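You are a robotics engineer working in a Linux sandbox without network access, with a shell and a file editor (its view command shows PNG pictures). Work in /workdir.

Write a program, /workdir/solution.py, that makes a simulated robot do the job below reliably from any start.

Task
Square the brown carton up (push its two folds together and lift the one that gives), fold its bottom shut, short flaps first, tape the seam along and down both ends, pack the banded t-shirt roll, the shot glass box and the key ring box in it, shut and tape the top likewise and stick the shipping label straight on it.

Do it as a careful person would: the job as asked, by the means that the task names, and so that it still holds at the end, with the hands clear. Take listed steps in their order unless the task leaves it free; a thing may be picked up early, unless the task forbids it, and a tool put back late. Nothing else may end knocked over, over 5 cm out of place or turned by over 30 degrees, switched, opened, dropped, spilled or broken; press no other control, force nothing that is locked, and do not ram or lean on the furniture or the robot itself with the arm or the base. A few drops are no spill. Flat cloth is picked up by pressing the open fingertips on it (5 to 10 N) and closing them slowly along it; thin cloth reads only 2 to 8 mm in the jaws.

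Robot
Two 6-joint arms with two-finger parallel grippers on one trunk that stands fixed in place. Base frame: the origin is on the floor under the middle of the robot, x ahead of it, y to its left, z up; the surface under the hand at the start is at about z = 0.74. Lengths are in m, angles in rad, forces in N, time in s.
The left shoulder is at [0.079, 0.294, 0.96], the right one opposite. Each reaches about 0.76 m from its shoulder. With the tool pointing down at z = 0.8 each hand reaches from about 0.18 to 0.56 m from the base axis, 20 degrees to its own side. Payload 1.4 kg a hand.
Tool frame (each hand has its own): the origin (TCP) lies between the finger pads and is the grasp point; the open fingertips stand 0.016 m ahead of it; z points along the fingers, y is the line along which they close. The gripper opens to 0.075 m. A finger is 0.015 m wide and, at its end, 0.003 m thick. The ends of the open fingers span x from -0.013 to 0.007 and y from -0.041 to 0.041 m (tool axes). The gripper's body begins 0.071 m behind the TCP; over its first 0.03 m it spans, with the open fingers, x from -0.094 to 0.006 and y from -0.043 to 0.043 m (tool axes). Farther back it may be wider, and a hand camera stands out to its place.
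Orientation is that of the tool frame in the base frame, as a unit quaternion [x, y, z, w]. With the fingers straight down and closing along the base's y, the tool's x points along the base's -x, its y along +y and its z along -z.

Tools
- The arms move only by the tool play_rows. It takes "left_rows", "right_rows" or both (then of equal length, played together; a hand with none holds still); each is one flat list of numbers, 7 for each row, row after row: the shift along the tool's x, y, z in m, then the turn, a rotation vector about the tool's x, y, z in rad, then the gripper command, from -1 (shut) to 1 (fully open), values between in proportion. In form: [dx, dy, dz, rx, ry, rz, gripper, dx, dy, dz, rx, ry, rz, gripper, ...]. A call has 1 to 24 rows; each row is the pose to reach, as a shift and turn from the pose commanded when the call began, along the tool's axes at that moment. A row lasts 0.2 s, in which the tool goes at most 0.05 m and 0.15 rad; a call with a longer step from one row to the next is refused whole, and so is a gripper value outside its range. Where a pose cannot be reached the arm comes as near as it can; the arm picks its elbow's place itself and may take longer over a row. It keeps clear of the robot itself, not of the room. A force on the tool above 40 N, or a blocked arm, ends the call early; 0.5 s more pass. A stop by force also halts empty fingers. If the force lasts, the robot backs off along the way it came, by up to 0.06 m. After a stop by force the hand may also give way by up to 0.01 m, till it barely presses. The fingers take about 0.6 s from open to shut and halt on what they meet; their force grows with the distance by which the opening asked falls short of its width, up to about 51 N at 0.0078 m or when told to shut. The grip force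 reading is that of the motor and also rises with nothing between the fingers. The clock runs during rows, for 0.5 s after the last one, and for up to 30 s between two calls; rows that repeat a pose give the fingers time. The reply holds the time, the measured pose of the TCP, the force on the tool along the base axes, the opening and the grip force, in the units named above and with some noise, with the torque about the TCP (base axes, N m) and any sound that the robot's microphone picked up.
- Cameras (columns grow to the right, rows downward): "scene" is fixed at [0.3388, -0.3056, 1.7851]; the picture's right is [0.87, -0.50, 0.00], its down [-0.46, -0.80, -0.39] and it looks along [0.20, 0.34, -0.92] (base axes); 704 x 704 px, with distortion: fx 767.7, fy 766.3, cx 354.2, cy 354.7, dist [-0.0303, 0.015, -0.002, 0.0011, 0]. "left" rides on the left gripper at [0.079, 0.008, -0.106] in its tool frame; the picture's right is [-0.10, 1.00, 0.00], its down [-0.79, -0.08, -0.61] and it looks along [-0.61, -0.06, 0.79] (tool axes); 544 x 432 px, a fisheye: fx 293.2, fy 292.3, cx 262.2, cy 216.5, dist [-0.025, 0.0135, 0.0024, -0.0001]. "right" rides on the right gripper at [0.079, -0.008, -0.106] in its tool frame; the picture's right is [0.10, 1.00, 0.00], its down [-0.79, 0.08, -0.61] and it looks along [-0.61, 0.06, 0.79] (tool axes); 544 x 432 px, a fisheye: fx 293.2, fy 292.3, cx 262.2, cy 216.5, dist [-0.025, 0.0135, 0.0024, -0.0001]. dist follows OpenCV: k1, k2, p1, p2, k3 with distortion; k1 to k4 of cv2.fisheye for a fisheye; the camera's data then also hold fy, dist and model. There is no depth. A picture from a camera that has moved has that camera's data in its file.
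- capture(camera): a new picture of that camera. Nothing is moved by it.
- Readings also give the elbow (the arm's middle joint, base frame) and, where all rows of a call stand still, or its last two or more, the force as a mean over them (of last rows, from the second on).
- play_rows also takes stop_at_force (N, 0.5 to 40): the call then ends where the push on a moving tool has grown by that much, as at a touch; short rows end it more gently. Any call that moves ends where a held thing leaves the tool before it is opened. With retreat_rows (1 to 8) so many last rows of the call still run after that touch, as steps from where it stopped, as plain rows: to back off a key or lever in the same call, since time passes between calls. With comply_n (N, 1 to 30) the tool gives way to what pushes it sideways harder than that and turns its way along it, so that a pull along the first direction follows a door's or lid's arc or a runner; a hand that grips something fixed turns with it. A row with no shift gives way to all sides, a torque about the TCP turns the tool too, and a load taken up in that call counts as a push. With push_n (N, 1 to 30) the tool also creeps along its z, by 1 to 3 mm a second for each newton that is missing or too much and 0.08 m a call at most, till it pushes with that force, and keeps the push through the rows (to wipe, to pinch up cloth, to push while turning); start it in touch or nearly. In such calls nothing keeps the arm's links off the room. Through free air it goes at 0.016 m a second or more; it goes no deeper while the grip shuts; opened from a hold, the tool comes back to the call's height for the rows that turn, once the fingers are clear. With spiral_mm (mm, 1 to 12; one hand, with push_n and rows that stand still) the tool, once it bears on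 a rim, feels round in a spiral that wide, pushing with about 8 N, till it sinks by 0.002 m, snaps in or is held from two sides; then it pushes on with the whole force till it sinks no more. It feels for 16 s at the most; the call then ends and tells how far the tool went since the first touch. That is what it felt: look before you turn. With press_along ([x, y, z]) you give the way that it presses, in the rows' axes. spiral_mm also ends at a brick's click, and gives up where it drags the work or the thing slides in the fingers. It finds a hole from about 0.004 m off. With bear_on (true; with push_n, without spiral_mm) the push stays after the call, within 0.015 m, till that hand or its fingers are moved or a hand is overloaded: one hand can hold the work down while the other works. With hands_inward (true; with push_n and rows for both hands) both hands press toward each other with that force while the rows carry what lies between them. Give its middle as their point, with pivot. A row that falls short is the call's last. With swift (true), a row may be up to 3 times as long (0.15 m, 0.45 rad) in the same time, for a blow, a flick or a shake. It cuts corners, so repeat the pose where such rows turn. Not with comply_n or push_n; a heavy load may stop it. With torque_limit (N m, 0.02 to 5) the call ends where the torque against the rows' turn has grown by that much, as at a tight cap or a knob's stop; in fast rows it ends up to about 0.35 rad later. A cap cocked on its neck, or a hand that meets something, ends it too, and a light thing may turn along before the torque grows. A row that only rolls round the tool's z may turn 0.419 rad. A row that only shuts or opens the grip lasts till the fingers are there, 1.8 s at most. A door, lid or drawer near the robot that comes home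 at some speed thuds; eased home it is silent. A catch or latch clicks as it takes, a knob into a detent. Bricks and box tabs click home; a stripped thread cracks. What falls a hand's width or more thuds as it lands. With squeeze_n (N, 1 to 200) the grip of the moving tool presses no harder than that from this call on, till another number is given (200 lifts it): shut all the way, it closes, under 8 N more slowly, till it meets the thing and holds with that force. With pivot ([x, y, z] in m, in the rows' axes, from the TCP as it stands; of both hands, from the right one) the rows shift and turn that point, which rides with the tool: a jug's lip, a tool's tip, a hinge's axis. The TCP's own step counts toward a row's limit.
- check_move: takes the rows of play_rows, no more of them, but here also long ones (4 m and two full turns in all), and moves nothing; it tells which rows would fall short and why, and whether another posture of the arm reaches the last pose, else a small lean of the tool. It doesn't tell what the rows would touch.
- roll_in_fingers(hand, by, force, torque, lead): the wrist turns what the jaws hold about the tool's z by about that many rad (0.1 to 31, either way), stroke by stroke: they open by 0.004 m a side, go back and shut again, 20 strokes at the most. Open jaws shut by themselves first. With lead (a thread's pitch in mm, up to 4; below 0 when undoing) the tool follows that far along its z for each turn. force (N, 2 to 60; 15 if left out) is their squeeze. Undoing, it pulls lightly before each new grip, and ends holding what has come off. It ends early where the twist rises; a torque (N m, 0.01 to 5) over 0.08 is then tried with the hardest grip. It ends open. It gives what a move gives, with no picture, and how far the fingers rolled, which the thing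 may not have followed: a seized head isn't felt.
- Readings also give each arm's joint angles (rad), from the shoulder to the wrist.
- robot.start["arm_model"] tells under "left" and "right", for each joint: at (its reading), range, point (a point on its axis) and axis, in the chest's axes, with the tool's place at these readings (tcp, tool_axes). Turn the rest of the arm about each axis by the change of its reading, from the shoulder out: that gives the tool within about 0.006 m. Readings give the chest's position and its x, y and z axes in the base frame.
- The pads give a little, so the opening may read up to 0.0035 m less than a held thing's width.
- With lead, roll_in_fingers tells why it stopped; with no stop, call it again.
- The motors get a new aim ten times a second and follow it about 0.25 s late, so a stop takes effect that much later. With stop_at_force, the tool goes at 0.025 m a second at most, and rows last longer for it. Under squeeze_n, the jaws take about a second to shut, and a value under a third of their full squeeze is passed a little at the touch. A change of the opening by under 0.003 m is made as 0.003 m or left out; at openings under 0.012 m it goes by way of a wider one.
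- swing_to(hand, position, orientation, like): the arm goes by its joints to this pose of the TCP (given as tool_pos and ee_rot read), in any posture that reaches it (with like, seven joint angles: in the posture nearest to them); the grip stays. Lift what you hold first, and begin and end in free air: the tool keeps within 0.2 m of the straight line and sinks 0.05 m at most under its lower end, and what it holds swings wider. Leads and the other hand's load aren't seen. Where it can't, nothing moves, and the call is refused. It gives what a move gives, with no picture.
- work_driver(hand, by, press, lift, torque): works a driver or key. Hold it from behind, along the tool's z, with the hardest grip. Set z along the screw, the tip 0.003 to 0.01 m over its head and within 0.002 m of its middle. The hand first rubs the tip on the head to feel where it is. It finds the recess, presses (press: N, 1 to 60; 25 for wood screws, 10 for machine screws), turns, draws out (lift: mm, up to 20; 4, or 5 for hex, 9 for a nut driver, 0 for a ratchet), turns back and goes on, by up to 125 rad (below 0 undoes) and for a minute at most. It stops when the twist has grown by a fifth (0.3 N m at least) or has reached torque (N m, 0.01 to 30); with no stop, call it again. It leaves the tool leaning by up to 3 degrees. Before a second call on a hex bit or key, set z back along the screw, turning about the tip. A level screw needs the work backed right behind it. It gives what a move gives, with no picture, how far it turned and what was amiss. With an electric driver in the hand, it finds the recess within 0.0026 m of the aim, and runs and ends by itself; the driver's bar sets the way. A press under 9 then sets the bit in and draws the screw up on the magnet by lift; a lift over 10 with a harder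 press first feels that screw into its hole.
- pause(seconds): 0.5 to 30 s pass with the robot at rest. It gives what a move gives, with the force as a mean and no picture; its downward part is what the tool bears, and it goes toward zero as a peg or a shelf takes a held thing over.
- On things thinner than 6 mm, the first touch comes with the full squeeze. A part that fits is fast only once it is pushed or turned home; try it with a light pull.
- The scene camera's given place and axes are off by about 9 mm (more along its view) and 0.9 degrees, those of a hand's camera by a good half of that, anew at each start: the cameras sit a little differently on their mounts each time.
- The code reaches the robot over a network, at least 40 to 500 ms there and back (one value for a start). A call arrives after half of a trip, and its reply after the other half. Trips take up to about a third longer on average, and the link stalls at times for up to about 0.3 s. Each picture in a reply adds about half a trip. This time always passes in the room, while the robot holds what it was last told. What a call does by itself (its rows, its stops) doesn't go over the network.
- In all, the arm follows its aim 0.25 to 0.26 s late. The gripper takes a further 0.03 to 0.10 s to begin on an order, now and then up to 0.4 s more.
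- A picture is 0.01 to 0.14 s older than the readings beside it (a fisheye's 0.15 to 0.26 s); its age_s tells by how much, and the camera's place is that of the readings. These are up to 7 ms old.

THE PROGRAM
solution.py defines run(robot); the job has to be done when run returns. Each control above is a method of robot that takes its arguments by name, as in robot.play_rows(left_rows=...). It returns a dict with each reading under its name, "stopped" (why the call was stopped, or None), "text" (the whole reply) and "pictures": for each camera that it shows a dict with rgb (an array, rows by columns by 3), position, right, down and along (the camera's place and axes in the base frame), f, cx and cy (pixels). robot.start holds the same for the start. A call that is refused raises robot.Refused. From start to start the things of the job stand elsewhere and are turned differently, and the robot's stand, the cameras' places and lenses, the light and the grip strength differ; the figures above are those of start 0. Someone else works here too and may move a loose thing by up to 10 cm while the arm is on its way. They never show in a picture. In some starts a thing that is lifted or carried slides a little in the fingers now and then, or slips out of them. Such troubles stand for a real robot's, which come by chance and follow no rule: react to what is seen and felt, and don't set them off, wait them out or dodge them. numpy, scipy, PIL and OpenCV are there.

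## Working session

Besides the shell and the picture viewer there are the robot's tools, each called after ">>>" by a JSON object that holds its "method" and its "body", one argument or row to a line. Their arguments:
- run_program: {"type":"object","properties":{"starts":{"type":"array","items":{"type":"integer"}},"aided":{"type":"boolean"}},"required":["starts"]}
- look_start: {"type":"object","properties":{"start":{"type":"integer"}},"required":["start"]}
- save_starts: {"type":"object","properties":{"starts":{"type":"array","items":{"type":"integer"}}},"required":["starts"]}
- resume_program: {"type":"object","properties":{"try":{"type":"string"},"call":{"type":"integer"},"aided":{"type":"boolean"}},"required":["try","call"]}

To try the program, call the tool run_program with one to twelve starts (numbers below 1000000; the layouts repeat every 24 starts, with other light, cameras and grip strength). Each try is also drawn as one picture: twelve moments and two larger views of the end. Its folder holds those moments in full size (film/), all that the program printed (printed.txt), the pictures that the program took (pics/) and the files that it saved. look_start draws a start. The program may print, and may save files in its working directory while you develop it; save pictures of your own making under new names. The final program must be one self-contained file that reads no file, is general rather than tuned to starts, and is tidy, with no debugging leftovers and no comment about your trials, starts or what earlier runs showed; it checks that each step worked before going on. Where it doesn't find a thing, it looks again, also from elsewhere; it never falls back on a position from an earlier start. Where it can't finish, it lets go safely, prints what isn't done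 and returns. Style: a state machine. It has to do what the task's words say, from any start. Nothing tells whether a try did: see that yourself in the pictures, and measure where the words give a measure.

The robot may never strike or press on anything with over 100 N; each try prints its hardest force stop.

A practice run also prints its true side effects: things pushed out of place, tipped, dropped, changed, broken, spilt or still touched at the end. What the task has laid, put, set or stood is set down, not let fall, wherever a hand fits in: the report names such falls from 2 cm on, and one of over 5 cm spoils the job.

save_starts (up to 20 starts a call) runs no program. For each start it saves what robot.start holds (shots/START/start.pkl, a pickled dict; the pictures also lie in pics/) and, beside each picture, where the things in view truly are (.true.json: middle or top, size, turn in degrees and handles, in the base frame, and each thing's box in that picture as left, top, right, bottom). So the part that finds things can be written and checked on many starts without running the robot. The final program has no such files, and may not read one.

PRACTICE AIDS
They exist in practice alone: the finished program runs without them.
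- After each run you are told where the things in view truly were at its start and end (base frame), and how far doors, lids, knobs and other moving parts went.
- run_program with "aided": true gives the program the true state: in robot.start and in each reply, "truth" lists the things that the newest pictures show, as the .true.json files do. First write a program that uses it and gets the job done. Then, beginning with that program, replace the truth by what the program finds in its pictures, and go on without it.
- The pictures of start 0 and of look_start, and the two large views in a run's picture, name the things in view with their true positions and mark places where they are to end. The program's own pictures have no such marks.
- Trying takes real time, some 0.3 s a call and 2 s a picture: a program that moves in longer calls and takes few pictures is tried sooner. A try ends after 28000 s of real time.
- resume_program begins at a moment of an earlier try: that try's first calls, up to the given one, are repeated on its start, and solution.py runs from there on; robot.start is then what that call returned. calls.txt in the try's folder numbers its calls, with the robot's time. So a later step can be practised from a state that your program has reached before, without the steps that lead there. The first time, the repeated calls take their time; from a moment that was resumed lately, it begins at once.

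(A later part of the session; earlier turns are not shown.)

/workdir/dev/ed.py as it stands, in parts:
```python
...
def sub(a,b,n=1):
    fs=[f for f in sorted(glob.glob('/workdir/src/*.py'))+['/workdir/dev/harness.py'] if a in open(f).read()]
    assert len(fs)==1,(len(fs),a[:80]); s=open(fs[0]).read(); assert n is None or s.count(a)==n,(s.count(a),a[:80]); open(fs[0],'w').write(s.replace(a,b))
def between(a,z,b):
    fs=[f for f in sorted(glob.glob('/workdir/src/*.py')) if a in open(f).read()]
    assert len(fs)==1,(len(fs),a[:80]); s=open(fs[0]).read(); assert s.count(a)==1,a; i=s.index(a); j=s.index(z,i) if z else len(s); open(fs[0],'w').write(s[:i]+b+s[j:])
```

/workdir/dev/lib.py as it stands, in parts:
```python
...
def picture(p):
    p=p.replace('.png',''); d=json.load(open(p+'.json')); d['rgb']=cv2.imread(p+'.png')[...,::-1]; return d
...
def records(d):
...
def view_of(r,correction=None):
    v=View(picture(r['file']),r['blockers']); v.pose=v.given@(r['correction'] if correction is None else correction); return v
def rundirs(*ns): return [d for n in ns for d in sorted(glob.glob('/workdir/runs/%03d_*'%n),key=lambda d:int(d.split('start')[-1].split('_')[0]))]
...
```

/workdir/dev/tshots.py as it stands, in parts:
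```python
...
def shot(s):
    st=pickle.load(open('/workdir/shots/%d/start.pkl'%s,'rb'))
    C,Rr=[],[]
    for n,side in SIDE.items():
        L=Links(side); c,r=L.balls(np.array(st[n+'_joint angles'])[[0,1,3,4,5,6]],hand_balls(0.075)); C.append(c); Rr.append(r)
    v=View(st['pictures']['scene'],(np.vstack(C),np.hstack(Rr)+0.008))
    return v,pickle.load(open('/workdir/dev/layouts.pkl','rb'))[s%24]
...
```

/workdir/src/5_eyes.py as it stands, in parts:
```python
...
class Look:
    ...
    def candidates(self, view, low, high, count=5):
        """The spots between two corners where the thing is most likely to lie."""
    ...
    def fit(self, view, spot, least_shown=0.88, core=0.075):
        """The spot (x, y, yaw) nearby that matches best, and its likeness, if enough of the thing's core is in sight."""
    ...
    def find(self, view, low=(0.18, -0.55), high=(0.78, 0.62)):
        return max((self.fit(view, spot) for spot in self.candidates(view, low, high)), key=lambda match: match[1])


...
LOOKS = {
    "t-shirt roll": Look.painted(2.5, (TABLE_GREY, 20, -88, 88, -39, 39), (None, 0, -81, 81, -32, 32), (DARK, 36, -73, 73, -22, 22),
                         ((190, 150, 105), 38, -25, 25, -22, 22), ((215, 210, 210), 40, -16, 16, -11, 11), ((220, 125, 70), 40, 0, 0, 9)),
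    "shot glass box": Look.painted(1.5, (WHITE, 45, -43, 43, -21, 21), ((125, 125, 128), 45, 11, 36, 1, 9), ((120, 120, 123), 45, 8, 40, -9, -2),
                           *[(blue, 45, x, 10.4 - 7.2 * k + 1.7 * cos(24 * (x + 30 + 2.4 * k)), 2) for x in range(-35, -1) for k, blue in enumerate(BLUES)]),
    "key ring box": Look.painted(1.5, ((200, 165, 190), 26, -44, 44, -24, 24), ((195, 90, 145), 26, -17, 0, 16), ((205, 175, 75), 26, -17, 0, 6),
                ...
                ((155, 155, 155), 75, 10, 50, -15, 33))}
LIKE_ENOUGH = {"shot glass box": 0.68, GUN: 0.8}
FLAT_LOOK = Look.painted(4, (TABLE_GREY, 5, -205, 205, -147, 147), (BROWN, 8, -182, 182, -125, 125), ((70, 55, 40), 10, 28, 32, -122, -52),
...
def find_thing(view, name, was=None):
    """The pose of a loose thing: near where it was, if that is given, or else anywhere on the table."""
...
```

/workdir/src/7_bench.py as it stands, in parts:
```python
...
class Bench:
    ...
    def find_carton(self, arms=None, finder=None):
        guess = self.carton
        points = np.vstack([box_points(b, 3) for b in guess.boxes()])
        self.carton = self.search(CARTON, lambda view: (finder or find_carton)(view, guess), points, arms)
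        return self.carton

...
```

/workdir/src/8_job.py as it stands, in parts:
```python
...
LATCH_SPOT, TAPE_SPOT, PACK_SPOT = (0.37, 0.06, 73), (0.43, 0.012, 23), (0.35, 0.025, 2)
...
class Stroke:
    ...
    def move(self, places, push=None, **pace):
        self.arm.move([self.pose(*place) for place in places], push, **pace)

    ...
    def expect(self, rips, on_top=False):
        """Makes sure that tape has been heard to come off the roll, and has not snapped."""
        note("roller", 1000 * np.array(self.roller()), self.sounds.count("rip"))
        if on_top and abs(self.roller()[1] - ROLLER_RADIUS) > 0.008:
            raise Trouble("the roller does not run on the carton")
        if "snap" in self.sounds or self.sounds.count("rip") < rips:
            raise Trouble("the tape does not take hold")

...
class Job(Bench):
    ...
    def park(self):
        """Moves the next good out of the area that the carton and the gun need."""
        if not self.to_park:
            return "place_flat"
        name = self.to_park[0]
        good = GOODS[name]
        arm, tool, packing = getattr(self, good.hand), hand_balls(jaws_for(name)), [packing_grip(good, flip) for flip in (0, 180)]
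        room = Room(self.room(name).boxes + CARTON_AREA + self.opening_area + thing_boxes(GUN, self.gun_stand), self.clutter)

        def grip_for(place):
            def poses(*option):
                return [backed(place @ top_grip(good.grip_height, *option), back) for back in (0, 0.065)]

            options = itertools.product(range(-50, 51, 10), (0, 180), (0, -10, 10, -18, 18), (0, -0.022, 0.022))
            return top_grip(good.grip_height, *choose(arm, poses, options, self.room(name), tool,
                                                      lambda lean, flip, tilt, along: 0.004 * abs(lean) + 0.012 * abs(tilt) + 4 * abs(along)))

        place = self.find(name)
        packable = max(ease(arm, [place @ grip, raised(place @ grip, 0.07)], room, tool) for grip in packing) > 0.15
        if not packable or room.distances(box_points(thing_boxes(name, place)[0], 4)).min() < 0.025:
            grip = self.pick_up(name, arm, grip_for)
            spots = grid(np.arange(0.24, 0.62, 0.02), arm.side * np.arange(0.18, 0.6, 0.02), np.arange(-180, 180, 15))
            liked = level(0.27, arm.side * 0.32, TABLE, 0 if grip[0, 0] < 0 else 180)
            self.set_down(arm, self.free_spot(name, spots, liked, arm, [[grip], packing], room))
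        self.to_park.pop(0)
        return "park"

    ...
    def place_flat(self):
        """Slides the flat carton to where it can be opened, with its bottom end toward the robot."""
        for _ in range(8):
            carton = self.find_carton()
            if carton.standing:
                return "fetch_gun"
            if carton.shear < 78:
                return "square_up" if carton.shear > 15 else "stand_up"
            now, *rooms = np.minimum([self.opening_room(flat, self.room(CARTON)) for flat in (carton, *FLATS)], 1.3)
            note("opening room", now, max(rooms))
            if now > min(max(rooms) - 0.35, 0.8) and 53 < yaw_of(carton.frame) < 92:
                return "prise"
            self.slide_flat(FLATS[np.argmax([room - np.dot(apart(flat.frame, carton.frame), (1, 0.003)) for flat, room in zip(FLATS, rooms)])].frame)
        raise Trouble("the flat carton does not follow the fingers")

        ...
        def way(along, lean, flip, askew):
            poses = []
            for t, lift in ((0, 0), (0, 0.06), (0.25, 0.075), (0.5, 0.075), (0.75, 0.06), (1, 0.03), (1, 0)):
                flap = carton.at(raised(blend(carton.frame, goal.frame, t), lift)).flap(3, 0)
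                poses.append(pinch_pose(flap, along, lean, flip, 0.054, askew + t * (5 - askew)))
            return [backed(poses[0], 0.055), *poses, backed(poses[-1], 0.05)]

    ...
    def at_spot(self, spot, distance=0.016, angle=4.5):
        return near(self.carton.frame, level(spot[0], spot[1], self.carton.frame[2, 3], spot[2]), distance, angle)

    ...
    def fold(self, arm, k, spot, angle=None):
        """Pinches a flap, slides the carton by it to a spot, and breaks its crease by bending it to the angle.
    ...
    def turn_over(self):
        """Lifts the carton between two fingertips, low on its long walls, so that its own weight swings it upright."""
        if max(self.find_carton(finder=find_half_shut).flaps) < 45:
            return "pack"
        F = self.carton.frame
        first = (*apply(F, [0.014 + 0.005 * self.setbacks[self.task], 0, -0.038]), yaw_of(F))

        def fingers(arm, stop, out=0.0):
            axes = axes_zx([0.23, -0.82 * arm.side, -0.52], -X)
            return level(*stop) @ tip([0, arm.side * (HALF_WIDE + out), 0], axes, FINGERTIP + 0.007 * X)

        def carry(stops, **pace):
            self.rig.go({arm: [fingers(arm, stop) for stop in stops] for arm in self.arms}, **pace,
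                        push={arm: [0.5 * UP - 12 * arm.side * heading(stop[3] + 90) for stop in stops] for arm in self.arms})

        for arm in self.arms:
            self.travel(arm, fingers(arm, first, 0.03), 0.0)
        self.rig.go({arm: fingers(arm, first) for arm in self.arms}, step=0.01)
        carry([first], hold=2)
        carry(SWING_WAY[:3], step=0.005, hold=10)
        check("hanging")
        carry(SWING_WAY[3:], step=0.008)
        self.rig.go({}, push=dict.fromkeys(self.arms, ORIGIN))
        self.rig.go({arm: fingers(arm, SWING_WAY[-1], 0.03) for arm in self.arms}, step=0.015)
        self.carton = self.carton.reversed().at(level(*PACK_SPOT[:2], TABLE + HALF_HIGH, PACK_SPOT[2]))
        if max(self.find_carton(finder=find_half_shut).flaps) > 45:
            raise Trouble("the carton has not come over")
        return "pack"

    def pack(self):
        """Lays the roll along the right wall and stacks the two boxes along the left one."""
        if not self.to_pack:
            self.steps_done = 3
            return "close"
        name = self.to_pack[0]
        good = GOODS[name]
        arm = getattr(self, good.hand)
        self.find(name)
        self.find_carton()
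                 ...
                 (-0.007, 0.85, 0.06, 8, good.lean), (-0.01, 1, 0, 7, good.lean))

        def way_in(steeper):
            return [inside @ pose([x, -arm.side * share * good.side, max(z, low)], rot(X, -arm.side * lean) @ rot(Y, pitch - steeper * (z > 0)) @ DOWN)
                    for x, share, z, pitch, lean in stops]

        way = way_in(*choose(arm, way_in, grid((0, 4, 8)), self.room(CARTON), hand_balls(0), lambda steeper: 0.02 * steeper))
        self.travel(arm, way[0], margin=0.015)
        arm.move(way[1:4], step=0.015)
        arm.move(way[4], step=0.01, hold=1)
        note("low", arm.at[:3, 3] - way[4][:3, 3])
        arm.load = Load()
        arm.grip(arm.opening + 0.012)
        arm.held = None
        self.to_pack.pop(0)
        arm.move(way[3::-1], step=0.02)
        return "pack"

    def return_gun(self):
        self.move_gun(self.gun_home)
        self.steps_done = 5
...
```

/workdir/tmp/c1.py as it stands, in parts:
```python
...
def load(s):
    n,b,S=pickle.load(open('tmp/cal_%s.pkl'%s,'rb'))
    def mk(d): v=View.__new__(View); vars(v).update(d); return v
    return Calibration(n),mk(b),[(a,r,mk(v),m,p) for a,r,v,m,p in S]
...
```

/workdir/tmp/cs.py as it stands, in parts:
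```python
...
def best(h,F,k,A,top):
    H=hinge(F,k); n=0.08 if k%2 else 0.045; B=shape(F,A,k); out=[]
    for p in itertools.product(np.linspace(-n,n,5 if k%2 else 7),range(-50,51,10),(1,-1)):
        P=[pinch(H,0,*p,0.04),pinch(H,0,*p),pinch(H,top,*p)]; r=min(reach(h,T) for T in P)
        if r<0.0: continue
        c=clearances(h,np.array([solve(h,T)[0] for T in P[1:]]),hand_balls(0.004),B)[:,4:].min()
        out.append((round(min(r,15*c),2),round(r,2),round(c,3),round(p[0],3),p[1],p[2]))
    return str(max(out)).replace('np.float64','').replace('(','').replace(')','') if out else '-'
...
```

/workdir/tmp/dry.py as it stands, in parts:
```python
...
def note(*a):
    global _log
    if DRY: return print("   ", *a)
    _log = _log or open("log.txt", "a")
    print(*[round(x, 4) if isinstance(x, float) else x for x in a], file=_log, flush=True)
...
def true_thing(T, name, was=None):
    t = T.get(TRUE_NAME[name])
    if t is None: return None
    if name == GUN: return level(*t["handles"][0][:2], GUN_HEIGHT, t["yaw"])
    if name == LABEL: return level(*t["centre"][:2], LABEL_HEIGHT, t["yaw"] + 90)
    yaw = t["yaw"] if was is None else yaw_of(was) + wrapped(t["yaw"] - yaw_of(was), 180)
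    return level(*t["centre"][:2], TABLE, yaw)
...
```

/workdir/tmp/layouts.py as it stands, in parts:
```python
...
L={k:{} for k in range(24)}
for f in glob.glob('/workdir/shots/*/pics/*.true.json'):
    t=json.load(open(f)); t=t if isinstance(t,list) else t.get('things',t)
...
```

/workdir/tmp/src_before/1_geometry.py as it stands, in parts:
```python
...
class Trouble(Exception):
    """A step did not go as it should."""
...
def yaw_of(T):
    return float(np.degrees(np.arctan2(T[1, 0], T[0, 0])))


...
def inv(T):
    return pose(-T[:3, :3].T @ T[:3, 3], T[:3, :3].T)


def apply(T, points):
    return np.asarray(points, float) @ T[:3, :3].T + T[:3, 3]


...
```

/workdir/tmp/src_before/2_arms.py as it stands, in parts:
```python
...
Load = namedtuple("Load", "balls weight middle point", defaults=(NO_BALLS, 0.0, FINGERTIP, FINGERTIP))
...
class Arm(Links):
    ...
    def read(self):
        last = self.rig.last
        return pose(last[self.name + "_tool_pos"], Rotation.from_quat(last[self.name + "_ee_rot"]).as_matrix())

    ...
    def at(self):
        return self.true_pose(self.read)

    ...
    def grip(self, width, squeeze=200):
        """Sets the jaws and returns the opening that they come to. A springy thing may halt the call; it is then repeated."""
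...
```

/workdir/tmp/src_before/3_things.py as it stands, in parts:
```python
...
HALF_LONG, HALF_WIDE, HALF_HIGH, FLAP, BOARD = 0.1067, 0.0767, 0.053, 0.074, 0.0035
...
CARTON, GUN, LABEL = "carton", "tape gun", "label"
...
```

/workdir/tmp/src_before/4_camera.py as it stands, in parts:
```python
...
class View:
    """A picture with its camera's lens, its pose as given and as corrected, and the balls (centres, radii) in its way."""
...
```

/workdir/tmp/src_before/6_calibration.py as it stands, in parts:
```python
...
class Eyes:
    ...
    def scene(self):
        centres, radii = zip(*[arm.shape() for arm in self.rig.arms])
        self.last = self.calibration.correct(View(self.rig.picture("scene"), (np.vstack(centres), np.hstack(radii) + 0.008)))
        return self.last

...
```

```bash
cd /workdir; cat > tmp/t3.py <<'E'
exec(open('dev/lib.py').read())
from multiprocessing import Pool
def one(d):
    out=[]
    R=[r for r in records(d) if r['kind']=='view' and r['file'] and r['state']!='calibrate']
    S=[r for r in R if r['camera']=='scene']; H=[r for r in R if r['camera']!='scene']
    for r in S[::14]+H[::5]:
        v=view_of(r)
        for n,look in LOOKS.items():
            t=true_thing(r['T'],n); p=r['places'].get(n); best=(-1,None)
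            for sp in look.candidates(v,(0.18,-0.55),(0.78,0.62)):
                s,l=look.fit(v,sp)
                if s is None: continue
                if any(q is not None and np.hypot(*(s[:2]-q[:2,3]))<0.06 for q in (t,p)): continue
                if l>best[0]: best=(l,s)
            out.append((n,r['camera']=='scene',best[0],best[1],d[-11:],r['n'],r['state']))
    return out
cv2.setNumThreads(1)
with Pool(2) as p: R=sum(p.map(one,rundirs(112)),[])
for n in LOOKS:
    for sc in (True,False):
        s=sorted([x for x in R if x[0]==n and x[1]==sc],key=lambda x:-x[2]); print(n,'scene' if sc else 'hand',len(s),[(round(x[2],2),x[4],x[5],x[6],np.round(x[3],2).tolist()) for x in s[:2]])
E
timeout 570 python3 tmp/t3.py
```

```text
t-shirt roll scene 69 [(0.64, '12_start256', 223, 'shut_long', [0.47, -0.32, 166.17]), (0.6, '12_start103', 296, 'pack', [0.38, 0.33, 63.28])]
t-shirt roll hand 66 [(0.58, '12_start103', 57, 'survey', [0.46, 0.56, 34.71]), (0.58, '112_start21', 88, 'park', [0.6, -0.27, 56.9])]
shot glass box scene 69 [(0.52, '112_start21', 173, 'stand_up', [0.5, 0.46, 3.19]), (0.51, '12_start256', 223, 'shut_long', [0.24, -0.24, 181.34])]
shot glass box hand 66 [(0.5, '12_start102', 358, 'pack', [0.51, -0.26, 195.96]), (0.49, '12_start251', 89, 'park', [0.72, -0.46, 323.12])]
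key ring box scene 69 [(0.51, '12_start100', 461, 'fold_short', [0.49, 0.23, 160.0]), (0.51, '12_start247', 56, 'survey', [0.45, -0.56, 91.99])]
key ring box hand 66 [(0.48, '12_start100', 629, 'inspect', [0.45, -0.53, 155.19]), (0.47, '112_start23', 260, 'tape', [0.49, 0.2, 234.92])]
tape gun scene 69 [(0.97, '12_start102', 55, 'survey', [0.58, 0.37, 12.38]), (0.97, '112_start23', 57, 'survey', [0.57, 0.38, 349.35])]
tape gun hand 66 [(0.65, '12_start103', 57, 'survey', [0.52, 0.38, 290.49]), (0.64, '12_start247', 154, 'survey', [0.63, 0.4, 242.7])]
label scene 69 [(0.69, '12_start218', 169, 'fetch_gun', [0.24, 0.6, 18.05]), (0.69, '12_start103', 296, 'pack', [0.59, -0.37, 233.76])]
label hand 66 [(0.8, '12_start247', 62, 'survey', [0.77, 0.22, -2.1]), (0.8, '12_start247', 130, 'survey', [0.74, 0.0, 338.05])]
```

```bash
cd /workdir; cat > tmp/t3.py <<'E'
exec(open('dev/lib.py').read())
from multiprocessing import Pool
def one(d):
    out=[]
    R=[r for r in records(d) if r['kind']=='view' and r['file'] and r['state'] in('survey','park','place_flat')]
    for r in R:
        v=view_of(r); t=true_thing(r['T'],LABEL); look=LOOKS[LABEL]
        if t is not None:
            s,l=look.fit(v,(*t[:2,3],yaw_of(t)))
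            if s is not None: out.append(('true',r['camera']=='scene',l,d[-11:],r['n'],np.round(s,2).tolist()))
        if r['camera']!='scene':
            p=r['places'].get(LABEL,t)
            for sp in look.candidates(v,(0.18,-0.55),(0.78,0.62)):
                s,l=look.fit(v,sp)
                if s is not None and l>0.68 and (p is None or np.hypot(*(s[:2]-p[:2,3]))>0.06): out.append(('false',False,l,d[-11:],r['n'],np.round(s,2).tolist()))
    return out
cv2.setNumThreads(1)
with Pool(2) as p: R=sum(p.map(one,rundirs(112,107)),[])
for sc in (True,False):
    s=sorted([x for x in R if x[0]=='true' and x[1]==sc],key=lambda x:x[2]); print(sc,len(s),np.percentile([x[2] for x in s],[0,5,25,50]).round(2),[(round(x[2],2),x[3],x[4]) for x in s[:5]])
s=sorted([x for x in R if x[0]=='false'],key=lambda x:-x[2]); print(len(s)); [print(round(x[2],2),*x[3:]) for x in s[:14]]
E
timeout 570 python3 tmp/t3.py
```

```text
True 154 [0.9  0.93 0.94 0.95] [(0.9, '07_start256', 113), (0.9, '12_start256', 106), (0.93, '07_start256', 86), (0.93, '12_start256', 86), (0.93, '07_start256', 89)]
False 8 [0.53 0.59 0.73 0.88] [(0.53, '07_start220', 61), (0.7, '12_start100', 65), (0.73, '/107_start5', 86), (0.86, '07_start220', 82), (0.9, '12_start102', 76)]
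26
0.83 12_start247 158 [0.78, 0.45, 16.69]
0.81 12_start247 98 [0.78, 0.45, 16.69]
0.8 12_start247 62 [0.77, 0.22, -2.1]
0.8 12_start247 122 [0.77, 0.22, -2.1]
0.8 12_start247 128 [0.79, 0.45, 17.15]
0.8 12_start247 70 [0.73, 0.0, 337.75]
0.8 12_start247 160 [0.74, 0.0, 337.75]
0.8 12_start247 130 [0.74, 0.0, 338.05]
0.79 12_start247 92 [0.78, 0.22, -1.5]
0.79 12_start247 100 [0.73, 0.0, 337.75]
0.79 12_start247 68 [0.78, 0.45, 17.15]
0.78 07_start205 76 [0.43, 0.05, 91.95]
0.78 12_start247 152 [0.78, 0.22, -1.05]
0.73 07_start218 61 [0.6, -0.38, 348.2]
```

```bash
cd /workdir; cat > tmp/t3.py <<'E'
exec(open('dev/lib.py').read())
from multiprocessing import Pool
def one(d):
    f=glob.glob(d+'/pics/*scene.png')[0]; T={t['name']:t for t in json.load(open(f.replace('.png','.true.json')))} if isinstance(json.load(open(f.replace('.png','.true.json'))),list) else None
    v=View(picture(f),(np.array([[0,0,-5.]]),np.array([0.01]))); t=true_thing(T,LABEL)
    if t is None: return d,None
    return d,LOOKS[LABEL].find(v,t[:2,3]-0.05,t[:2,3]+0.05)[1]
cv2.setNumThreads(1)
with Pool(2) as p: R=p.map(one,sorted(glob.glob('shots/*')))
R=sorted([(round(l,2),d) for d,l in R if l is not None]); print(len(R),R[:25])
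E
timeout 570 python3 tmp/t3.py
```

```text
multiprocessing.pool.RemoteTraceback: 
"""
Traceback (most recent call last):
  File "/workdir/tmp/t3.py", line 5, in one
    v=View(picture(f),(np.array([[0,0,-5.]]),np.array([0.01]))); t=true_thing(T,LABEL)
                                                                   ~~~~~~~~~~^^^^^^^^^
  File "<string>", line 32, in true_thing
AttributeError: 'NoneType' object has no attribute 'get'
"""

The above exception was the direct cause of the following exception:

Traceback (most recent call last):
  File "/workdir/tmp/t3.py", line 9, in <module>
    with Pool(2) as p: R=p.map(one,sorted(glob.glob('shots/*')))
                         ~~~~~^^^^^^^^^^^^^^^^^^^^^^^^^^^^^^^^^^
AttributeError: 'NoneType' object has no attribute 'get'
```

```bash
cd /workdir; cat dev/tshots.py | head -20
```

```text
exec(open('/workdir/dev/lib.py').read())
from multiprocessing import Pool
ONLY=[n for n in (*LOOKS,'flat') if n[:2] in os.environ.get('ONLY','t- sh ke ta la fl')]
def shot(s):
    st=pickle.load(open('/workdir/shots/%d/start.pkl'%s,'rb'))
    C,Rr=[],[]
    for n,side in SIDE.items():
        L=Links(side); c,r=L.balls(np.array(st[n+'_joint angles'])[[0,1,3,4,5,6]],hand_balls(0.075)); C.append(c); Rr.append(r)
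    v=View(st['pictures']['scene'],(np.vstack(C),np.hstack(Rr)+0.008))
    return v,pickle.load(open('/workdir/dev/layouts.pkl','rb'))[s%24]
def one(s):
    v,T=shot(s); out=[]
    for n in ONLY:
        if n=='flat': continue
        t=true_thing(T,n); sp,l=LOOKS[n].find(v); f=True if l>LIKE_ENOUGH.get(n,0.74) else None
        vis=None if t is None else v.shows(placed(LOOKS[n].points,np.array([[*t[:2,3],yaw_of(t)]]))[0]).mean()
        e=None if t is None or sp is None else np.array([1000*np.hypot(*(sp[:2]-t[:2,3])),abs(wrapped(sp[2]-yaw_of(t),180 if n in GOODS else 360))])
        out.append((s,n,vis,l,e,f is not None))
    if 'flat' not in ONLY: return out
    fl=find_flat(v); sp,l=(None,-1) if fl is None else (np.array([*fl.frame[:2,3],yaw_of(fl.frame)]),0.9); t=tidy_carton(true_carton(T))
```

```bash
cd /workdir; cat > tmp/t3.py <<'E'
src=open('dev/tshots.py').read(); exec(src[:src.index('def one(s)')])
def one(s):
    v,T=shot(s); t=true_thing(T,LABEL)
    return s,LOOKS[LABEL].find(v,t[:2,3]-0.05,t[:2,3]+0.05)[1]
cv2.setNumThreads(1)
with Pool(2) as p: R=p.map(one,[int(d.split('/')[-1]) for d in glob.glob('shots/*')])
R=sorted([(round(l,2),d) for d,l in R if l>0.3]); print(len(R),R[:20])
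E
timeout 570 python3 tmp/t3.py
```

```text
86 [(0.88, 234), (0.9, 0), (0.9, 256), (0.91, 255), (0.92, 210), (0.92, 241), (0.92, 243), (0.93, 4), (0.93, 39), (0.93, 201), (0.93, 217), (0.93, 220), (0.93, 240), (0.93, 257), (0.94, 5), (0.94, 6), (0.94, 15), (0.94, 16), (0.94, 18), (0.94, 22)]
```

```bash
cd /workdir; sed -i 's/LIKE_ENOUGH = {"shot glass box": 0.68, GUN: 0.8}/LIKE_ENOUGH = {"shot glass box": 0.68, GUN: 0.8, LABEL: 0.85}/' src/5_eyes.py; grep -n "" runs/112_start220/log.txt | sed -n '/== tape/,/== turn_over/p' | cut -c1-190 | head -110
```

```text
87:== tape #253 t=631
88:  #256 left still_there tape gun 0.9 [6.4 1.3 0.9]
89:  #261 gun_grip: roller off [ 4.8  0.7 -4.3]
90:top 0.0048
91:  #264 gun_grip: roller off [ 7.1 -0.2 -4.3]
92:   >> #265 heard: rip
93:  check wall #266 c [0.431 0.008 0.866] yaw 25.0 up 1.00 shear 0 flaps [90. 90. 90. 90.] true roller [-120.    1.  -43.]
94:roller [-110.353  -44.332] 1
95:   >> #267 heard: rip, rip, rip
96:  edge [25.685  8.887]
97:   >> #268 heard: rip
98:  check top #269 c [0.431 0.008 0.866] yaw 25.0 up 1.00 shear 0 flaps [90. 90. 90. 90.] true roller [-70.  -1.  13.]
99:roller [-63.874   8.336] 5
100:  #272 gun_grip: roller off [ 7.4  0.7 -3.8]
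101:   >> #273 heard: rip, rip, rip
102:   >> #274 heard: rip
103:  check mid #275 c [0.431 0.008 0.866] yaw 24.9 up 1.00 shear 0 flaps [90. 90. 90. 90.] true roller [54. -0. 12.]
104:roller [58.853  4.144] 9
105:** TROUBLE tape #276 the roller does not run on the carton ['tape:2066', 'along_seam:1548', 'expect:1513']
106:   >> #283 heard: snap
107:== close #287 t=711
108:  #290 scene find_carton c [0.429 0.006 0.865] yaw 24.8 up 1.00 shear 0 flaps [90. 90. 90. 90.] | off [-1.6 -1.8 -1. ] -0.1 shear -0 flaps [ 0. -0.  0. -0.] (0.1s)
109:  #291 scene find_carton c [0.429 0.006 0.865] yaw 24.9 up 1.00 shear 0 flaps [90. 90. 90. 90.] | off [-1.6 -1.8 -1. ] -0.1 shear -0 flaps [ 0.  0.  0. -0.] (0.1s)
110:== shut_long #291 t=719
111:  #292 scene find_thing tape gun [0.531 0.274 0.769] yaw 69.1 (0.6s)
112:  #293 scene find_carton c [0.429 0.006 0.865] yaw 24.9 up 1.00 shear 1 flaps [90. 90. 90. 90.] | off [-1.6 -1.9 -1. ] -0.1 shear 0 flaps [ 0. -0.  0. -0.] (0.1s)
113:  check shut #299 c [ 0.438 -0.001  0.866] yaw 25.1 up 1.00 shear 0 flaps [90. 90. 90. 90.] 
114:  #303 scene find_held_shut c [0.433 0.002 0.865] yaw 24.9 up 1.00 shear 0 flaps [90. 90. 90. 90.] | off [-1.7 -2.  -1.3] -0.1 shear -0 flaps [ 0. -0.  0. -0.] (0.0s)
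115:held [-0.018  0.022] [-0.005 -0.004]
116:== tape #303 t=751
117:  #306 left still_there tape gun 0.9 [6.6 1.5 1. ]
118:  #311 gun_grip: roller off [ 3.6  0.2 -2.5]
119:top 0.0035
120:  #314 gun_grip: roller off [ 3.1  0.2 -3.9]
121:   >> #315 heard: rip
122:  check wall #316 c [0.435 0.004 0.866] yaw 25.0 up 1.00 shear 0 flaps [90. 90. 90. 90.] true roller [-120.    1.  -44.]
123:roller [-110.549  -42.113] 1
124:   >> #317 heard: rip, rip
125:  edge [30.32  12.625]
126:  check top #319 c [0.435 0.005 0.866] yaw 25.2 up 1.00 shear 0 flaps [90. 90. 90. 90.] true roller [-69.  -3.  13.]
127:roller [-61.784  11.938] 3
128:   >> #320 heard: rip
129:  #322 gun_grip: roller off [ 3.4  0.8 -2.7]
130:   >> #323 heard: rip, rip
131:   >> #324 heard: rip, rip
132:  check mid #325 c [0.435 0.005 0.866] yaw 25.0 up 1.00 shear 0 flaps [90. 90. 90. 90.] true roller [51. -2. 12.]
133:roller [57.492  7.362] 8
134:  #328 gun_grip: roller off [ 3.1  0.5 -2.5]
135:   >> #330 heard: rip
136:   >> #333 heard: rip
137:far edge 0.23
138:   >> #337 heard: rip
139:   >> #339 heard: rip
140:  check down #340 c [0.435 0.005 0.866] yaw 25.0 up 1.00 shear 0 flaps [90. 90. 90. 90.] true roller [119.  -5. -46.]
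141:roller [120.565 -50.592] 12
142:   >> #341 heard: snap
143:sounds Counter({'rip': 12, 'snap': 1})
144:  #351 scene find_carton c [0.433 0.002 0.865] yaw 25.0 up 1.00 shear 0 flaps [90. 90. 90. 90.] | off [-1.7 -2.5 -1. ] 0.0 shear -0 flaps [ 0. -0.  0. -0.] (0.1s)
145:taped 1.0
146:== turn_over #351 t=858
195:== tape #496 t=1239
196:  #499 left still_there tape gun 0.87 [6.2 1.1 0.8]
197:  #504 gun_grip: roller off [  2.   -0.7 -50.6]
198:top -0.0022
199:** TROUBLE tape #508 the tape gun does not sit in the hand as it should ['tape:2063', 'up_near_end:1525', 'check_grip:1505']
200:== close #519 t=1296
201:  #522 scene find_carton c [0.428 0.015 0.793] yaw 24.5 up 1.00 shear 0 flaps [88. 48. 88. 55.] | off [-2.3 -1.4  0.8] 0.2 shear 1 flaps [-2. -3.  1.  3.] (1.2s)
202:  #523 scene find_carton c [0.428 0.016 0.793] yaw 24.5 up 1.00 shear 0 flaps [88. 48. 88. 55.] | off [-2.3 -1.3  0.8] 0.2 shear 1 flaps [-0. -3.  1.  3.] (1.1s)
203:== shut_long #523 t=1304
204:  #524 scene find_thing tape gun [0.545 0.275 0.769] yaw 65.8 (0.4s)
205:  #525 scene find_carton c [0.428 0.016 0.793] yaw 24.4 up 1.00 shear 0 flaps [88. 48. 88. 55.] | off [-2.3 -1.3  0.8] 0.2 shear 1 flaps [ 0. -3.  1.  3.] (1.2s)
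206:  check shut #531 c [0.43  0.016 0.792] yaw 24.1 up 1.00 shear -0 flaps [90. 90. 90. 90.] 
207:  #536 scene find_held_shut c [0.427 0.016 0.793] yaw 24.4 up 1.00 shear -0 flaps [90. 90. 90. 90.] | off [-3.1 -0.5  0.8] 0.3 shear 0 flaps [ 0. -0.  0. -0.] (0.1s)
208:held [-0.027  0.013] [-0.007 -0.006]
209:== tape #536 t=1339
210:  #539 left still_there tape gun 0.88 [6.7 1.3 1.1]
211:  #544 gun_grip: roller off [ 2.3  0.8 -3.3]
212:top 0.0001
213:  #547 gun_grip: roller off [ 2.6  1.5 -2.8]
214:   >> #548 heard: rip
215:  check wall #549 c [0.43  0.017 0.792] yaw 24.1 up 1.00 shear -0 flaps [90. 90. 90. 90.] true roller [-120.    1.  -47.]
216:roller [-111.002  -45.099] 1
217:   >> #550 heard: rip, rip
218:  edge [29.746 12.678]
219:   >> #551 heard: rip
220:  check top #552 c [0.43  0.017 0.792] yaw 24.0 up 1.00 shear -0 flaps [90. 90. 90. 90.] true roller [-68.  -4.  12.]
221:roller [-61.36   11.801] 4
222:  #555 gun_grip: roller off [ 2.4  1.1 -3.6]
223:   >> #556 heard: rip, rip
224:   >> #557 heard: rip, rip
225:  check mid #558 c [0.43  0.017 0.792] yaw 24.0 up 1.00 shear -0 flaps [90. 90. 90. 90.] true roller [53. -1. 12.]
226:roller [59.286  7.234] 8
227:  #561 gun_grip: roller off [ 2.2  1.  -4.6]
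228:   >> #563 heard: rip
229:   >> #566 heard: rip
230:far edge 0.23
231:   >> #570 heard: rip
232:   >> #572 heard: rip
233:  check down #573 c [0.43  0.017 0.792] yaw 24.1 up 1.00 shear -0 flaps [90. 90. 90. 90.] true roller [122.  -4. -48.]
234:roller [119.287 -51.563] 12
235:   >> #574 heard: snap
236:sounds Counter({'rip': 12, 'snap': 1})
237:  #584 scene find_carton c [0.427 0.016 0.793] yaw 24.3 up 1.00 shear -0 flaps [90. 90. 90. 90.] | off [-3.1 -0.8  0.9] -0.0 shear 0 flaps [ 0. -0.  0. -0.] (0.1s)
238:taped 1.0
239:== return_gun #584 t=1445
240:  #585 scene find_thing tape gun [0.533 0.27  0.769] yaw 69.7 (0.4s)
241:spot tape gun [ 0.525  0.32  50.   ] 0.053 0.25
242:  #587 left still_there tape gun 0.95 [ 4.7 -1.3  1. ]
243:  #597 scene find_thing tape gun [0.525 0.32  0.769] yaw 49.6 (0.5s)
244:  #599 left still_there tape gun 0.79 [ -5.1 -12.    1.8]
```

```bash
cd /workdir; sed -i 's/abs(self.roller()\[1\] - ROLLER_RADIUS) > 0.008/abs(self.roller()[1] - ROLLER_RADIUS) > 0.014/' src/8_job.py; grep -H "TROUBLE" runs/0[89]*/log.txt runs/1*/log.txt | grep -i "left the tool\|slipped\|not in the jaws\|does not sit\|stay in its" | cut -c1-230 | sed 's/the commanded pose is now the measured one//; s/runs\///; s/\/log.txt:\*\* TROUBLE//'
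```

```text
082_start0 stand_up #99 the flap is not in the jaws ['stand_up:1422']
084_start12 park #78 stopped in row 3 (right hand): the held thing left the tool;  ['park:1300', 'pick_up:1053', 'move:403']
084_start12 park #101 the key ring box is not in the jaws ['park:1300', 'pick_up:1051']
084_start7 tape #369 the tape gun is not in the jaws ['tape:1630', 'pick_up:1051']
084_start7 tape #396 the tape gun is not in the jaws ['tape:1630', 'pick_up:1051']
084_start8 park #80 the key ring box is not in the jaws ['park:1300', 'pick_up:1051']
086_start3 park #82 the shot glass box is not in the jaws ['park:1532', 'pick_up:1283']
086_start3 return_gun #512 the tape gun is not in the jaws ['return_gun:2012', 'move_gun:1703', 'pick_up:1283']
086_start3 return_gun #527 the tape gun is not in the jaws ['return_gun:2012', 'move_gun:1703', 'pick_up:1283']
086_start3 return_gun #541 the tape gun is not in the jaws ['return_gun:2012', 'move_gun:1703', 'pick_up:1283']
086_start3 return_gun #555 the tape gun is not in the jaws ['return_gun:2012', 'move_gun:1703', 'pick_up:1283']
086_start5 tape #299 the tape gun does not sit in the hand as it should ['tape:1918', 'check_grip:1866', 'gun_grip:2196']
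086_start5 tape #359 the tape gun does not sit in the hand as it should ['tape:1918', 'check_grip:1866', 'gun_grip:2196']
086_start5 tape #419 the tape gun does not sit in the hand as it should ['tape:1918', 'check_grip:1866', 'gun_grip:2196']
086_start5 tape #479 the tape gun does not sit in the hand as it should ['tape:1918', 'check_grip:1866', 'gun_grip:2196']
086_start7 park #90 the key ring box is not in the jaws ['park:1532', 'pick_up:1283']
087_start1 latch #374 the flap is not in the jaws ['latch:1825']
087_start11 pack #372 stopped in row 5 (left hand): the held thing left the tool;  ['pack:2017', 'travel:1202', 'travel:433']
087_start12 park #77 the shot glass box is not in the jaws ['park:1540', 'pick_up:1283']
087_start12 park #92 stopped in row 3 (right hand): the held thing left the tool;  ['park:1540', 'pick_up:1285', 'move:403']
087_start12 park #104 the shot glass box is not in the jaws ['park:1540', 'pick_up:1283']
087_start13 pack #346 stopped in row 3 (left hand): the held thing left the tool;  ['pack:2007', 'pick_up:1285', 'move:403']
087_start2 park #80 stopped in row 3 (right hand): the held thing left the tool;  ['park:1540', 'pick_up:1285', 'move:403']
087_start6 pack #363 the key ring box is not in the jaws ['pack:2007', 'pick_up:1283']
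103_start18 park #65 the t-shirt roll is not in the jaws ['park:1651', 'pick_up:1295']
103_start5 pack #342 stopped in row 3 (left hand): the held thing left the tool;  ['pack:2059', 'pick_up:1297', 'move:403']
107_start218 fetch_gun #153 stopped in row 1 (left hand): the held thing left the tool;  ['fetch_gun:1856', 'move_gun:1851', 'set_down:1318']
107_start218 fetch_gun #179 stopped in row 3 (left hand): the held thing left the tool;  ['fetch_gun:1856', 'move_gun:1850', 'pick_up:1311']
107_start220 tape #274 stopped in row 1 (left hand): the held thing left the tool;  ['tape:2030', 'travel:1228', 'travel:434']
107_start220 tape #304 stopped in row 3 (left hand): the held thing left the tool;  ['tape:2028', 'pick_up:1311', 'move:404']
107_start5 park #91 stopped in row 3 (right hand): the held thing left the tool;  ['park:1665', 'pick_up:1311', 'move:404']
112_start102 park #81 stopped in row 3 (right hand): the held thing left the tool;  ['park:1685', 'pick_up:1328', 'move:404']
112_start21 park #78 the key ring box is not in the jaws ['park:1685', 'pick_up:1326']
112_start220 tape #508 the tape gun does not sit in the hand as it should ['tape:2063', 'up_near_end:1525', 'check_grip:1505']
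```

```bash
cd /workdir; cat > tmp/e.py <<'E'
exec(open('dev/ed.py').read())
sub("""        self.find(name)
        self.find_carton()
        if not self.at_spot(PACK_SPOT, 0.025, 14):
            self.fold(self.right, 3, PACK_SPOT)
""","""        self.find_carton()
        if self.in_carton(name):
            del self.places[self.to_pack.pop(0)]
            return "pack"
        if not self.at_spot(PACK_SPOT, 0.025, 14):
            self.fold(self.right, 3, PACK_SPOT)
        self.find(name)
""")
between("""        arm.move(way[1:4], step=0.015)""","""        return "pack"

    def return_gun""","""        try:
            arm.move(way[1:4], step=0.015)
            arm.move(way[4], step=0.01, hold=1)
            note("low", arm.at[:3, 3] - way[4][:3, 3])
            if arm.at[2, 3] - way[4][2, 3] > 0.02:
                raise Trouble(f"the {name} does not get down into the carton")
            arm.load = Load()
            arm.grip(arm.opening + 0.012)
            arm.held, self.places[name] = None, inside
        finally:
            arm.move([T for T in way[3:0:-1] if T[2, 3] > arm.at[2, 3]] + way[:1], step=0.02)
""")
sub("""    def pack(self):
""",'''    def in_carton(self, name):
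        """Whether a good left the hand between the carton's walls, and is not seen anywhere else."""
        def within(T):
            return T is None or (np.abs(apply(inv(self.carton.frame), T[:3, 3])[:2]) < [HALF_LONG + 0.015, HALF_WIDE + 0.015]).all()

        return within(self.places[name]) and within(find_thing(self.view, name))

    def pack(self):
''')
E
python3 tmp/e.py; cat dev/ed.py; sed -n '/def in_carton/,/def return_gun/p' src/8_job.py; cat dev/dryrun | head -70
```

```text
import glob
def sub(a,b,n=1):
    fs=[f for f in sorted(glob.glob('/workdir/src/*.py'))+['/workdir/dev/harness.py'] if a in open(f).read()]
    assert len(fs)==1,(len(fs),a[:80]); s=open(fs[0]).read(); assert n is None or s.count(a)==n,(s.count(a),a[:80]); open(fs[0],'w').write(s.replace(a,b))
def between(a,z,b):
    fs=[f for f in sorted(glob.glob('/workdir/src/*.py')) if a in open(f).read()]
    assert len(fs)==1,(len(fs),a[:80]); s=open(fs[0]).read(); assert s.count(a)==1,a; i=s.index(a); j=s.index(z,i) if z else len(s); open(fs[0],'w').write(s[:i]+b+s[j:])
    def in_carton(self, name):
        """Whether a good left the hand between the carton's walls, and is not seen anywhere else."""
        def within(T):
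            return T is None or (np.abs(apply(inv(self.carton.frame), T[:3, 3])[:2]) < [HALF_LONG + 0.015, HALF_WIDE + 0.015]).all()

        return within(self.places[name]) and within(find_thing(self.view, name))

    def pack(self):
        """Lays the roll along the right wall and stacks the two boxes along the left one."""
        if not self.to_pack:
            self.steps_done = 3
            return "close"
        name = self.to_pack[0]
        good = GOODS[name]
        arm = getattr(self, good.hand)
        self.find_carton()
        if self.in_carton(name):
            del self.places[self.to_pack.pop(0)]
            return "pack"
        if not self.at_spot(PACK_SPOT, 0.025, 14):
            self.fold(self.right, 3, PACK_SPOT)
        self.find(name)
        inside = level(*self.carton.frame[:2, 3], TABLE + 2 * BOARD, yaw_of(self.carton.frame))

        def grip_for(place):
            return max((packing_grip(good, flip) for flip in (0, 180)), key=lambda grip: arm.reach([place @ grip, raised(place @ grip, 0.07)]).min())

        self.rest(arm.other)
        self.pick_up(name, arm, grip_for)
        low = sum(other.size[2] for n, other in GOODS.items() if n not in self.to_pack and other.hand == good.hand) + good.grip_height + 0.003
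        stops = ((0, 0, 0.225, -10, 15), (-0.02, 0.5, 0.13, 5, good.lean), (-0.02, 0.7, 0.09, 9, good.lean),
                 (-0.007, 0.85, 0.06, 8, good.lean), (-0.01, 1, 0, 7, good.lean))

        def way_in(steeper):
            return [inside @ pose([x, -arm.side * share * good.side, max(z, low)], rot(X, -arm.side * lean) @ rot(Y, pitch - steeper * (z > 0)) @ DOWN)
                    for x, share, z, pitch, lean in stops]

        way = way_in(*choose(arm, way_in, grid((0, 4, 8)), self.room(CARTON), hand_balls(0), lambda steeper: 0.02 * steeper))
        self.travel(arm, way[0], margin=0.015)
        try:
            arm.move(way[1:4], step=0.015)
            arm.move(way[4], step=0.01, hold=1)
            note("low", arm.at[:3, 3] - way[4][:3, 3])
            if arm.at[2, 3] - way[4][2, 3] > 0.02:
                raise Trouble(f"the {name} does not get down into the carton")
            arm.load = Load()
            arm.grip(arm.opening + 0.012)
            arm.held, self.places[name] = None, inside
        finally:
            arm.move([T for T in way[3:0:-1] if T[2, 3] > arm.at[2, 3]] + way[:1], step=0.02)
        return "pack"

    def return_gun(self):
#!/usr/bin/env python3
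# dryrun start... : runs the dev build against a robot that goes where it is told
import sys,json,pickle,glob,time
src="".join(open(f).read() for f in sorted(glob.glob('/workdir/src/*.py')))+open('/workdir/dev/harness.py').read()
open('/workdir/tmp/dry.py','w').write(src)
exec(compile(src,'/workdir/tmp/dry.py','exec')); DRY=True; MAX_TROUBLES=0
for a in sys.argv[1:]:
    if '=' in a: exec(a)
QUIET=globals().get('QUIET',True)
def note(*a):
    if not QUIET or str(a[0]).startswith(('!!','**','== END','Trace',*globals().get('SHOW',()))): print('   ',*a)
HANDS=('left','right')
class Fake:
    Refused=KeyError
    def __init__(s,n):
        s.start=pickle.load(open(f'/workdir/shots/{n}/start.pkl','rb')); s.state=dict(s.start); s.truth=[]; s.t=0
        for c in ('left','right','scene'): s.truth+=json.load(open(f'/workdir/shots/{n}/pics/000_{c}.true.json'))['things']
        s.T={h:pose(s.start[h+'_tool_pos'],Rotation.from_quat(s.start[h+'_ee_rot']).as_matrix()) for h in HANDS}
    def play_rows(s,**kw):
        for h in HANDS:
            if h+'_rows' in kw:
                r=np.reshape(kw[h+'_rows'],(-1,7)); s.T[h]=T=s.T[h]@pose(r[-1,:3],Rotation.from_rotvec(r[-1,3:6]).as_matrix())
                gap=(r[-1,6]+1)*0.0375
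                if gap==0:
                    f=sys._getframe()
                    while f and f.f_code.co_name!='pick_up': f=f.f_back
                    gap=f.f_locals['width'] if f else s.state[h+'_finger_gap'] if getattr(JOB,h).held else 0.0025
                s.state={**s.state,h+'_tool_pos':T[:3,3],h+'_ee_rot':Rotation.from_matrix(T[:3,:3]).as_quat(),h+'_finger_gap':gap}
        s.t+=0.2*len(r)+0.7
        return {**s.state,'text':'heard: rip rip','stopped':None,'time':s.t}
    def capture(s,camera): return {**s.state,'pictures':s.start['pictures'],'truth':s.truth,'time':s.t}
def dry_check(rig,paths):
    n=len(next(iter(paths.values()))); P={h:np.array(paths.get(h,[h.goal]*n)) for h in rig.arms}
    B={h:h.balls(h.solve(P[h])[0],h.tool) for h in rig.arms}; L,R=B.values()
    D=(np.linalg.norm(L[0][:,:,None]-R[0][:,None],axis=-1)-L[1][:,None]-R[1]); d=D.min()
    if d<-0.004: note('!!ARMS',JOB.state,where(),round(d,3),[int(i) for i in np.unravel_index(D.argmin(),D.shape)])
    if JOB.carton is None: return
    for h in paths:
        for name,T in JOB.places.items():
            c=min((box_distance(B[h][0],b)-B[h][1]).min() for b in thing_boxes(name,T))
            g=sys._getframe(); mine=set()
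            while g:
                if g.f_code.co_name in('pick_up','set_down'): mine.add(g.f_locals['name'])
                g=g.f_back
            if c<0.0 and name not in mine and not (h.held and h.held.name==name) and not (name==LABEL and JOB.state=='label'): note('!!HIT',JOB.state,where(),h.name,name,round(c,3))
        c=(Room([],JOB.clutter).distances(B[h][0])[...,0]-B[h][1]).min()
        if c<-0.002: note('!!CLUTTER',JOB.state,where(),h.name,round(c,3))
_p2=Rig.play
def _ideal(self,paths,pushes=None,**o):
    _p2(self,paths,pushes,**o)
    for a in paths:
        G=a.goal; f=sys._getframe()
        while f and f.f_code.co_name not in('up_near_end','down_far_end'): f=f.f_back
        if f and a.held:
            k=f.f_locals['self']; L=f.f_locals
            if f.f_code.co_name=='down_far_end':
                if L.get('s',0)>0.118: G=raised(G,-0.006)
            else:
                if a.push@k.along>3.9 and 'wall' not in L: G=moved(G,-0.011*k.along)
                if a.push[2]<-3.9 and 'beside_wall' not in L: G=raised(G,0.0065)
        if JOB.state=='prise' and a.name=='right' and G[2,3]>0.79: G=raised(G,-0.01)
        T=Links(a.side).forward(a.solve(G)[0])[0]
        self.robot._r.state=self.last={**self.last,a.name+'_tool_pos':T[:3,3],a.name+'_ee_rot':Rotation.from_matrix(T[:3,:3]).as_quat()}
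Rig.play=_ideal
def _cal(self):
    for arm in self.arms: self.swing_out(arm)
    for arm in self.arms:
        for T in Links(arm.side).forward(CALIBRATION_POSTURES)[0]: self.travel(arm,T,0.0,0.015)
        self.swing_out(arm)
    dice=np.random.default_rng(SEED); self.eyes.calibration=Calibration(np.concatenate([np.zeros(6),*[np.r_[np.zeros(6),ERR*np.clip(dice.normal(size=9),-1.6,1.6)] for _ in 'lr']]))
```

```bash
cd /workdir; sed -n 70,120p dev/dryrun
```

```text
    dice=np.random.default_rng(SEED); self.eyes.calibration=Calibration(np.concatenate([np.zeros(6),*[np.r_[np.zeros(6),ERR*np.clip(dice.normal(size=9),-1.6,1.6)] for _ in 'lr']]))
    for arm in self.arms: arm.adopt(self.eyes.calibration.links[arm.side])
    return 'survey'
Job.calibrate=_cal; ERR=globals().get('ERR',1.0); USE_TRUTH={"flat","carton","thing","gun","label"}
def find_carton(view,guess,*a): return guess
_ft=find_thing
def find_thing(view,name,was=None,*a):
    if was is not None: return None if name==LABEL and JOB.right.opening<0.01 and JOB.state=='label' and sys._getframe(1).f_code.co_name=='label' else was
    T=MAPS[SEED][1][name] if SEED in MAPS else _ft(view,name)
    if T is None: T=_real['find_thing'](view,name)
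    return level(0.56,0.31,GUN_HEIGHT,0) if T is None and name==GUN else T
MAPS=pickle.load(open('/workdir/tmp/maps.pkl','rb'))
def clutter_map(views,boxes):
    cells=grid(*[c+MAP_CELL*np.arange(n) for c,n in zip(MAP_CORNER,MAP_SHAPE)]); o=OFFSET
    x,y=(cells-o).T
    bad=((x>0.445)&(y<-0.29))|((y>0.48)&(x>0.28)&(x<0.52))|((x>0.735)&(y<0.25))
    if SEED in MAPS: bad=(MAPS[SEED][0].ravel()==0)&(cells[:,0]>0.22)&~((cells[:,0]<0.425+o[0])&(cells[:,1]<-0.25))
    return cv2.distanceTransform((~bad).reshape(MAP_SHAPE).astype(np.uint8),cv2.DIST_L2,5)*MAP_CELL
for a in sys.argv[1:]:
    if '=' in a: continue
    SEED=int(a); f=Fake(int(a)); w=np.array([t['centre'][:2] for t in f.truth if t['name']=='silicone wrap'] or [[0.472,-0.315]])
    OFFSET=np.array([w[:,0].min()-0.472,w[:,1].max()+0.315]); t0=time.time(); print('start',a,OFFSET)
    try: run(f)
    except Exception: pass
    print('    cpu %.0f'%(time.time()-t0))
```

```bash
cd /workdir; python3 - <<'E'
s=open('dev/dryrun').read()
s=s.replace("def find_thing(view,name,was=None,*a):\n","def find_thing(view,name,was=None,*a):\n    if sys._getframe(1).f_code.co_name=='in_carton': return None\n")
open('dev/dryrun','w').write(s)
E
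dev/dryall 0 1 2 4 5 6 7 8 9 10 11 12 13 14 15 16
```

```text
start 0 [0. 0.]
    !!CLUTTER park 1691:pick_up right -0.007
    !!CLUTTER park 1691:grip<pick_up right -0.007
    !!HIT pack 2164: left t-shirt roll -0.023
    !!HIT pack 2164: right shot glass box -0.019
start 1 [0.   0.05]
    !!HIT park 1691:pick_up right label -0.006
    !!HIT park 1691:grip<pick_up right label -0.002
    !!HIT pack 2164: left t-shirt roll -0.023
    !!HIT pack 2164: right shot glass box -0.019
start 2 [-0.05 -0.05]
    !!HIT pack 2164: left t-shirt roll -0.023
    !!HIT pack 2164: right shot glass box -0.019
start 4 [0. 0.]
    !!HIT pack 2164: left t-shirt roll -0.023
    !!HIT pack 2164: right shot glass box -0.019
start 5 [-0.05  0.05]
    !!CLUTTER park 1691:pick_up right -0.013
    !!CLUTTER park 1691:grip<pick_up right -0.013
    !!HIT pack 2164: left t-shirt roll -0.023
    !!HIT pack 2164: right shot glass box -0.019
start 6 [-0.05  0.05]
    !!HIT pack 2164: left t-shirt roll -0.023
    !!HIT pack 2164: right shot glass box -0.019
start 7 [-0.05 -0.1 ]
    !!HIT square_up 1814:travel<travel right label -0.008
    !!HIT square_up 1818: right label -0.008
    !!HIT square_up 1819: right label -0.012
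    !!HIT pack 2164: left t-shirt roll -0.023
    !!HIT pack 2164: right shot glass box -0.019
start 8 [-0.05  0.  ]
    !!HIT park 1691:pick_up right label -0.001
    !!HIT pack 2164: left t-shirt roll -0.023
    !!HIT pack 2164: right shot glass box -0.019
start 9 [-0.05 -0.05]
    !!HIT pack 2164: left t-shirt roll -0.023
    !!HIT pack 2164: right shot glass box -0.019
start 10 [ 0.  -0.1]
    !!HIT pack 2164: left t-shirt roll -0.023
    !!HIT pack 2164: right shot glass box -0.019
start 11 [-0.05 -0.05]
    !!HIT pack 2164: left t-shirt roll -0.023
    !!HIT pack 2164: right shot glass box -0.019
start 12 [ 0.   -0.15]
    !!HIT pack 2164: left t-shirt roll -0.023
    !!HIT pack 2164: right shot glass box -0.019
start 13 [0. 0.]
    !!HIT pack 2164: left t-shirt roll -0.023
    !!HIT pack 2164: right shot glass box -0.019
start 14 [0. 0.]
    !!HIT pack 2164: left t-shirt roll -0.023
    !!HIT pack 2164: right shot glass box -0.019
    !!CLUTTER pack 2143:pick_up right -0.004
    !!CLUTTER pack 2143:grip<pick_up right -0.004
start 15 [-0.05 -0.1 ]
    !!HIT pack 2164: left t-shirt roll -0.023
    !!HIT pack 2164: right shot glass box -0.019
start 16 [-0.05 -0.05]
    !!HIT pack 2164: left t-shirt roll -0.023
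    !!HIT pack 2164: right shot glass box -0.019
```

```bash
cd /workdir; sed -i "s/if c<0.0 and name not in mine and/if c<0.0 and name not in mine and not (JOB.state=='pack' and abs(T[2,3]-TABLE-2*BOARD)<1e-6) and/" dev/dryrun; dev/build MAX_TROUBLES=6
```

```text
(no output)
```

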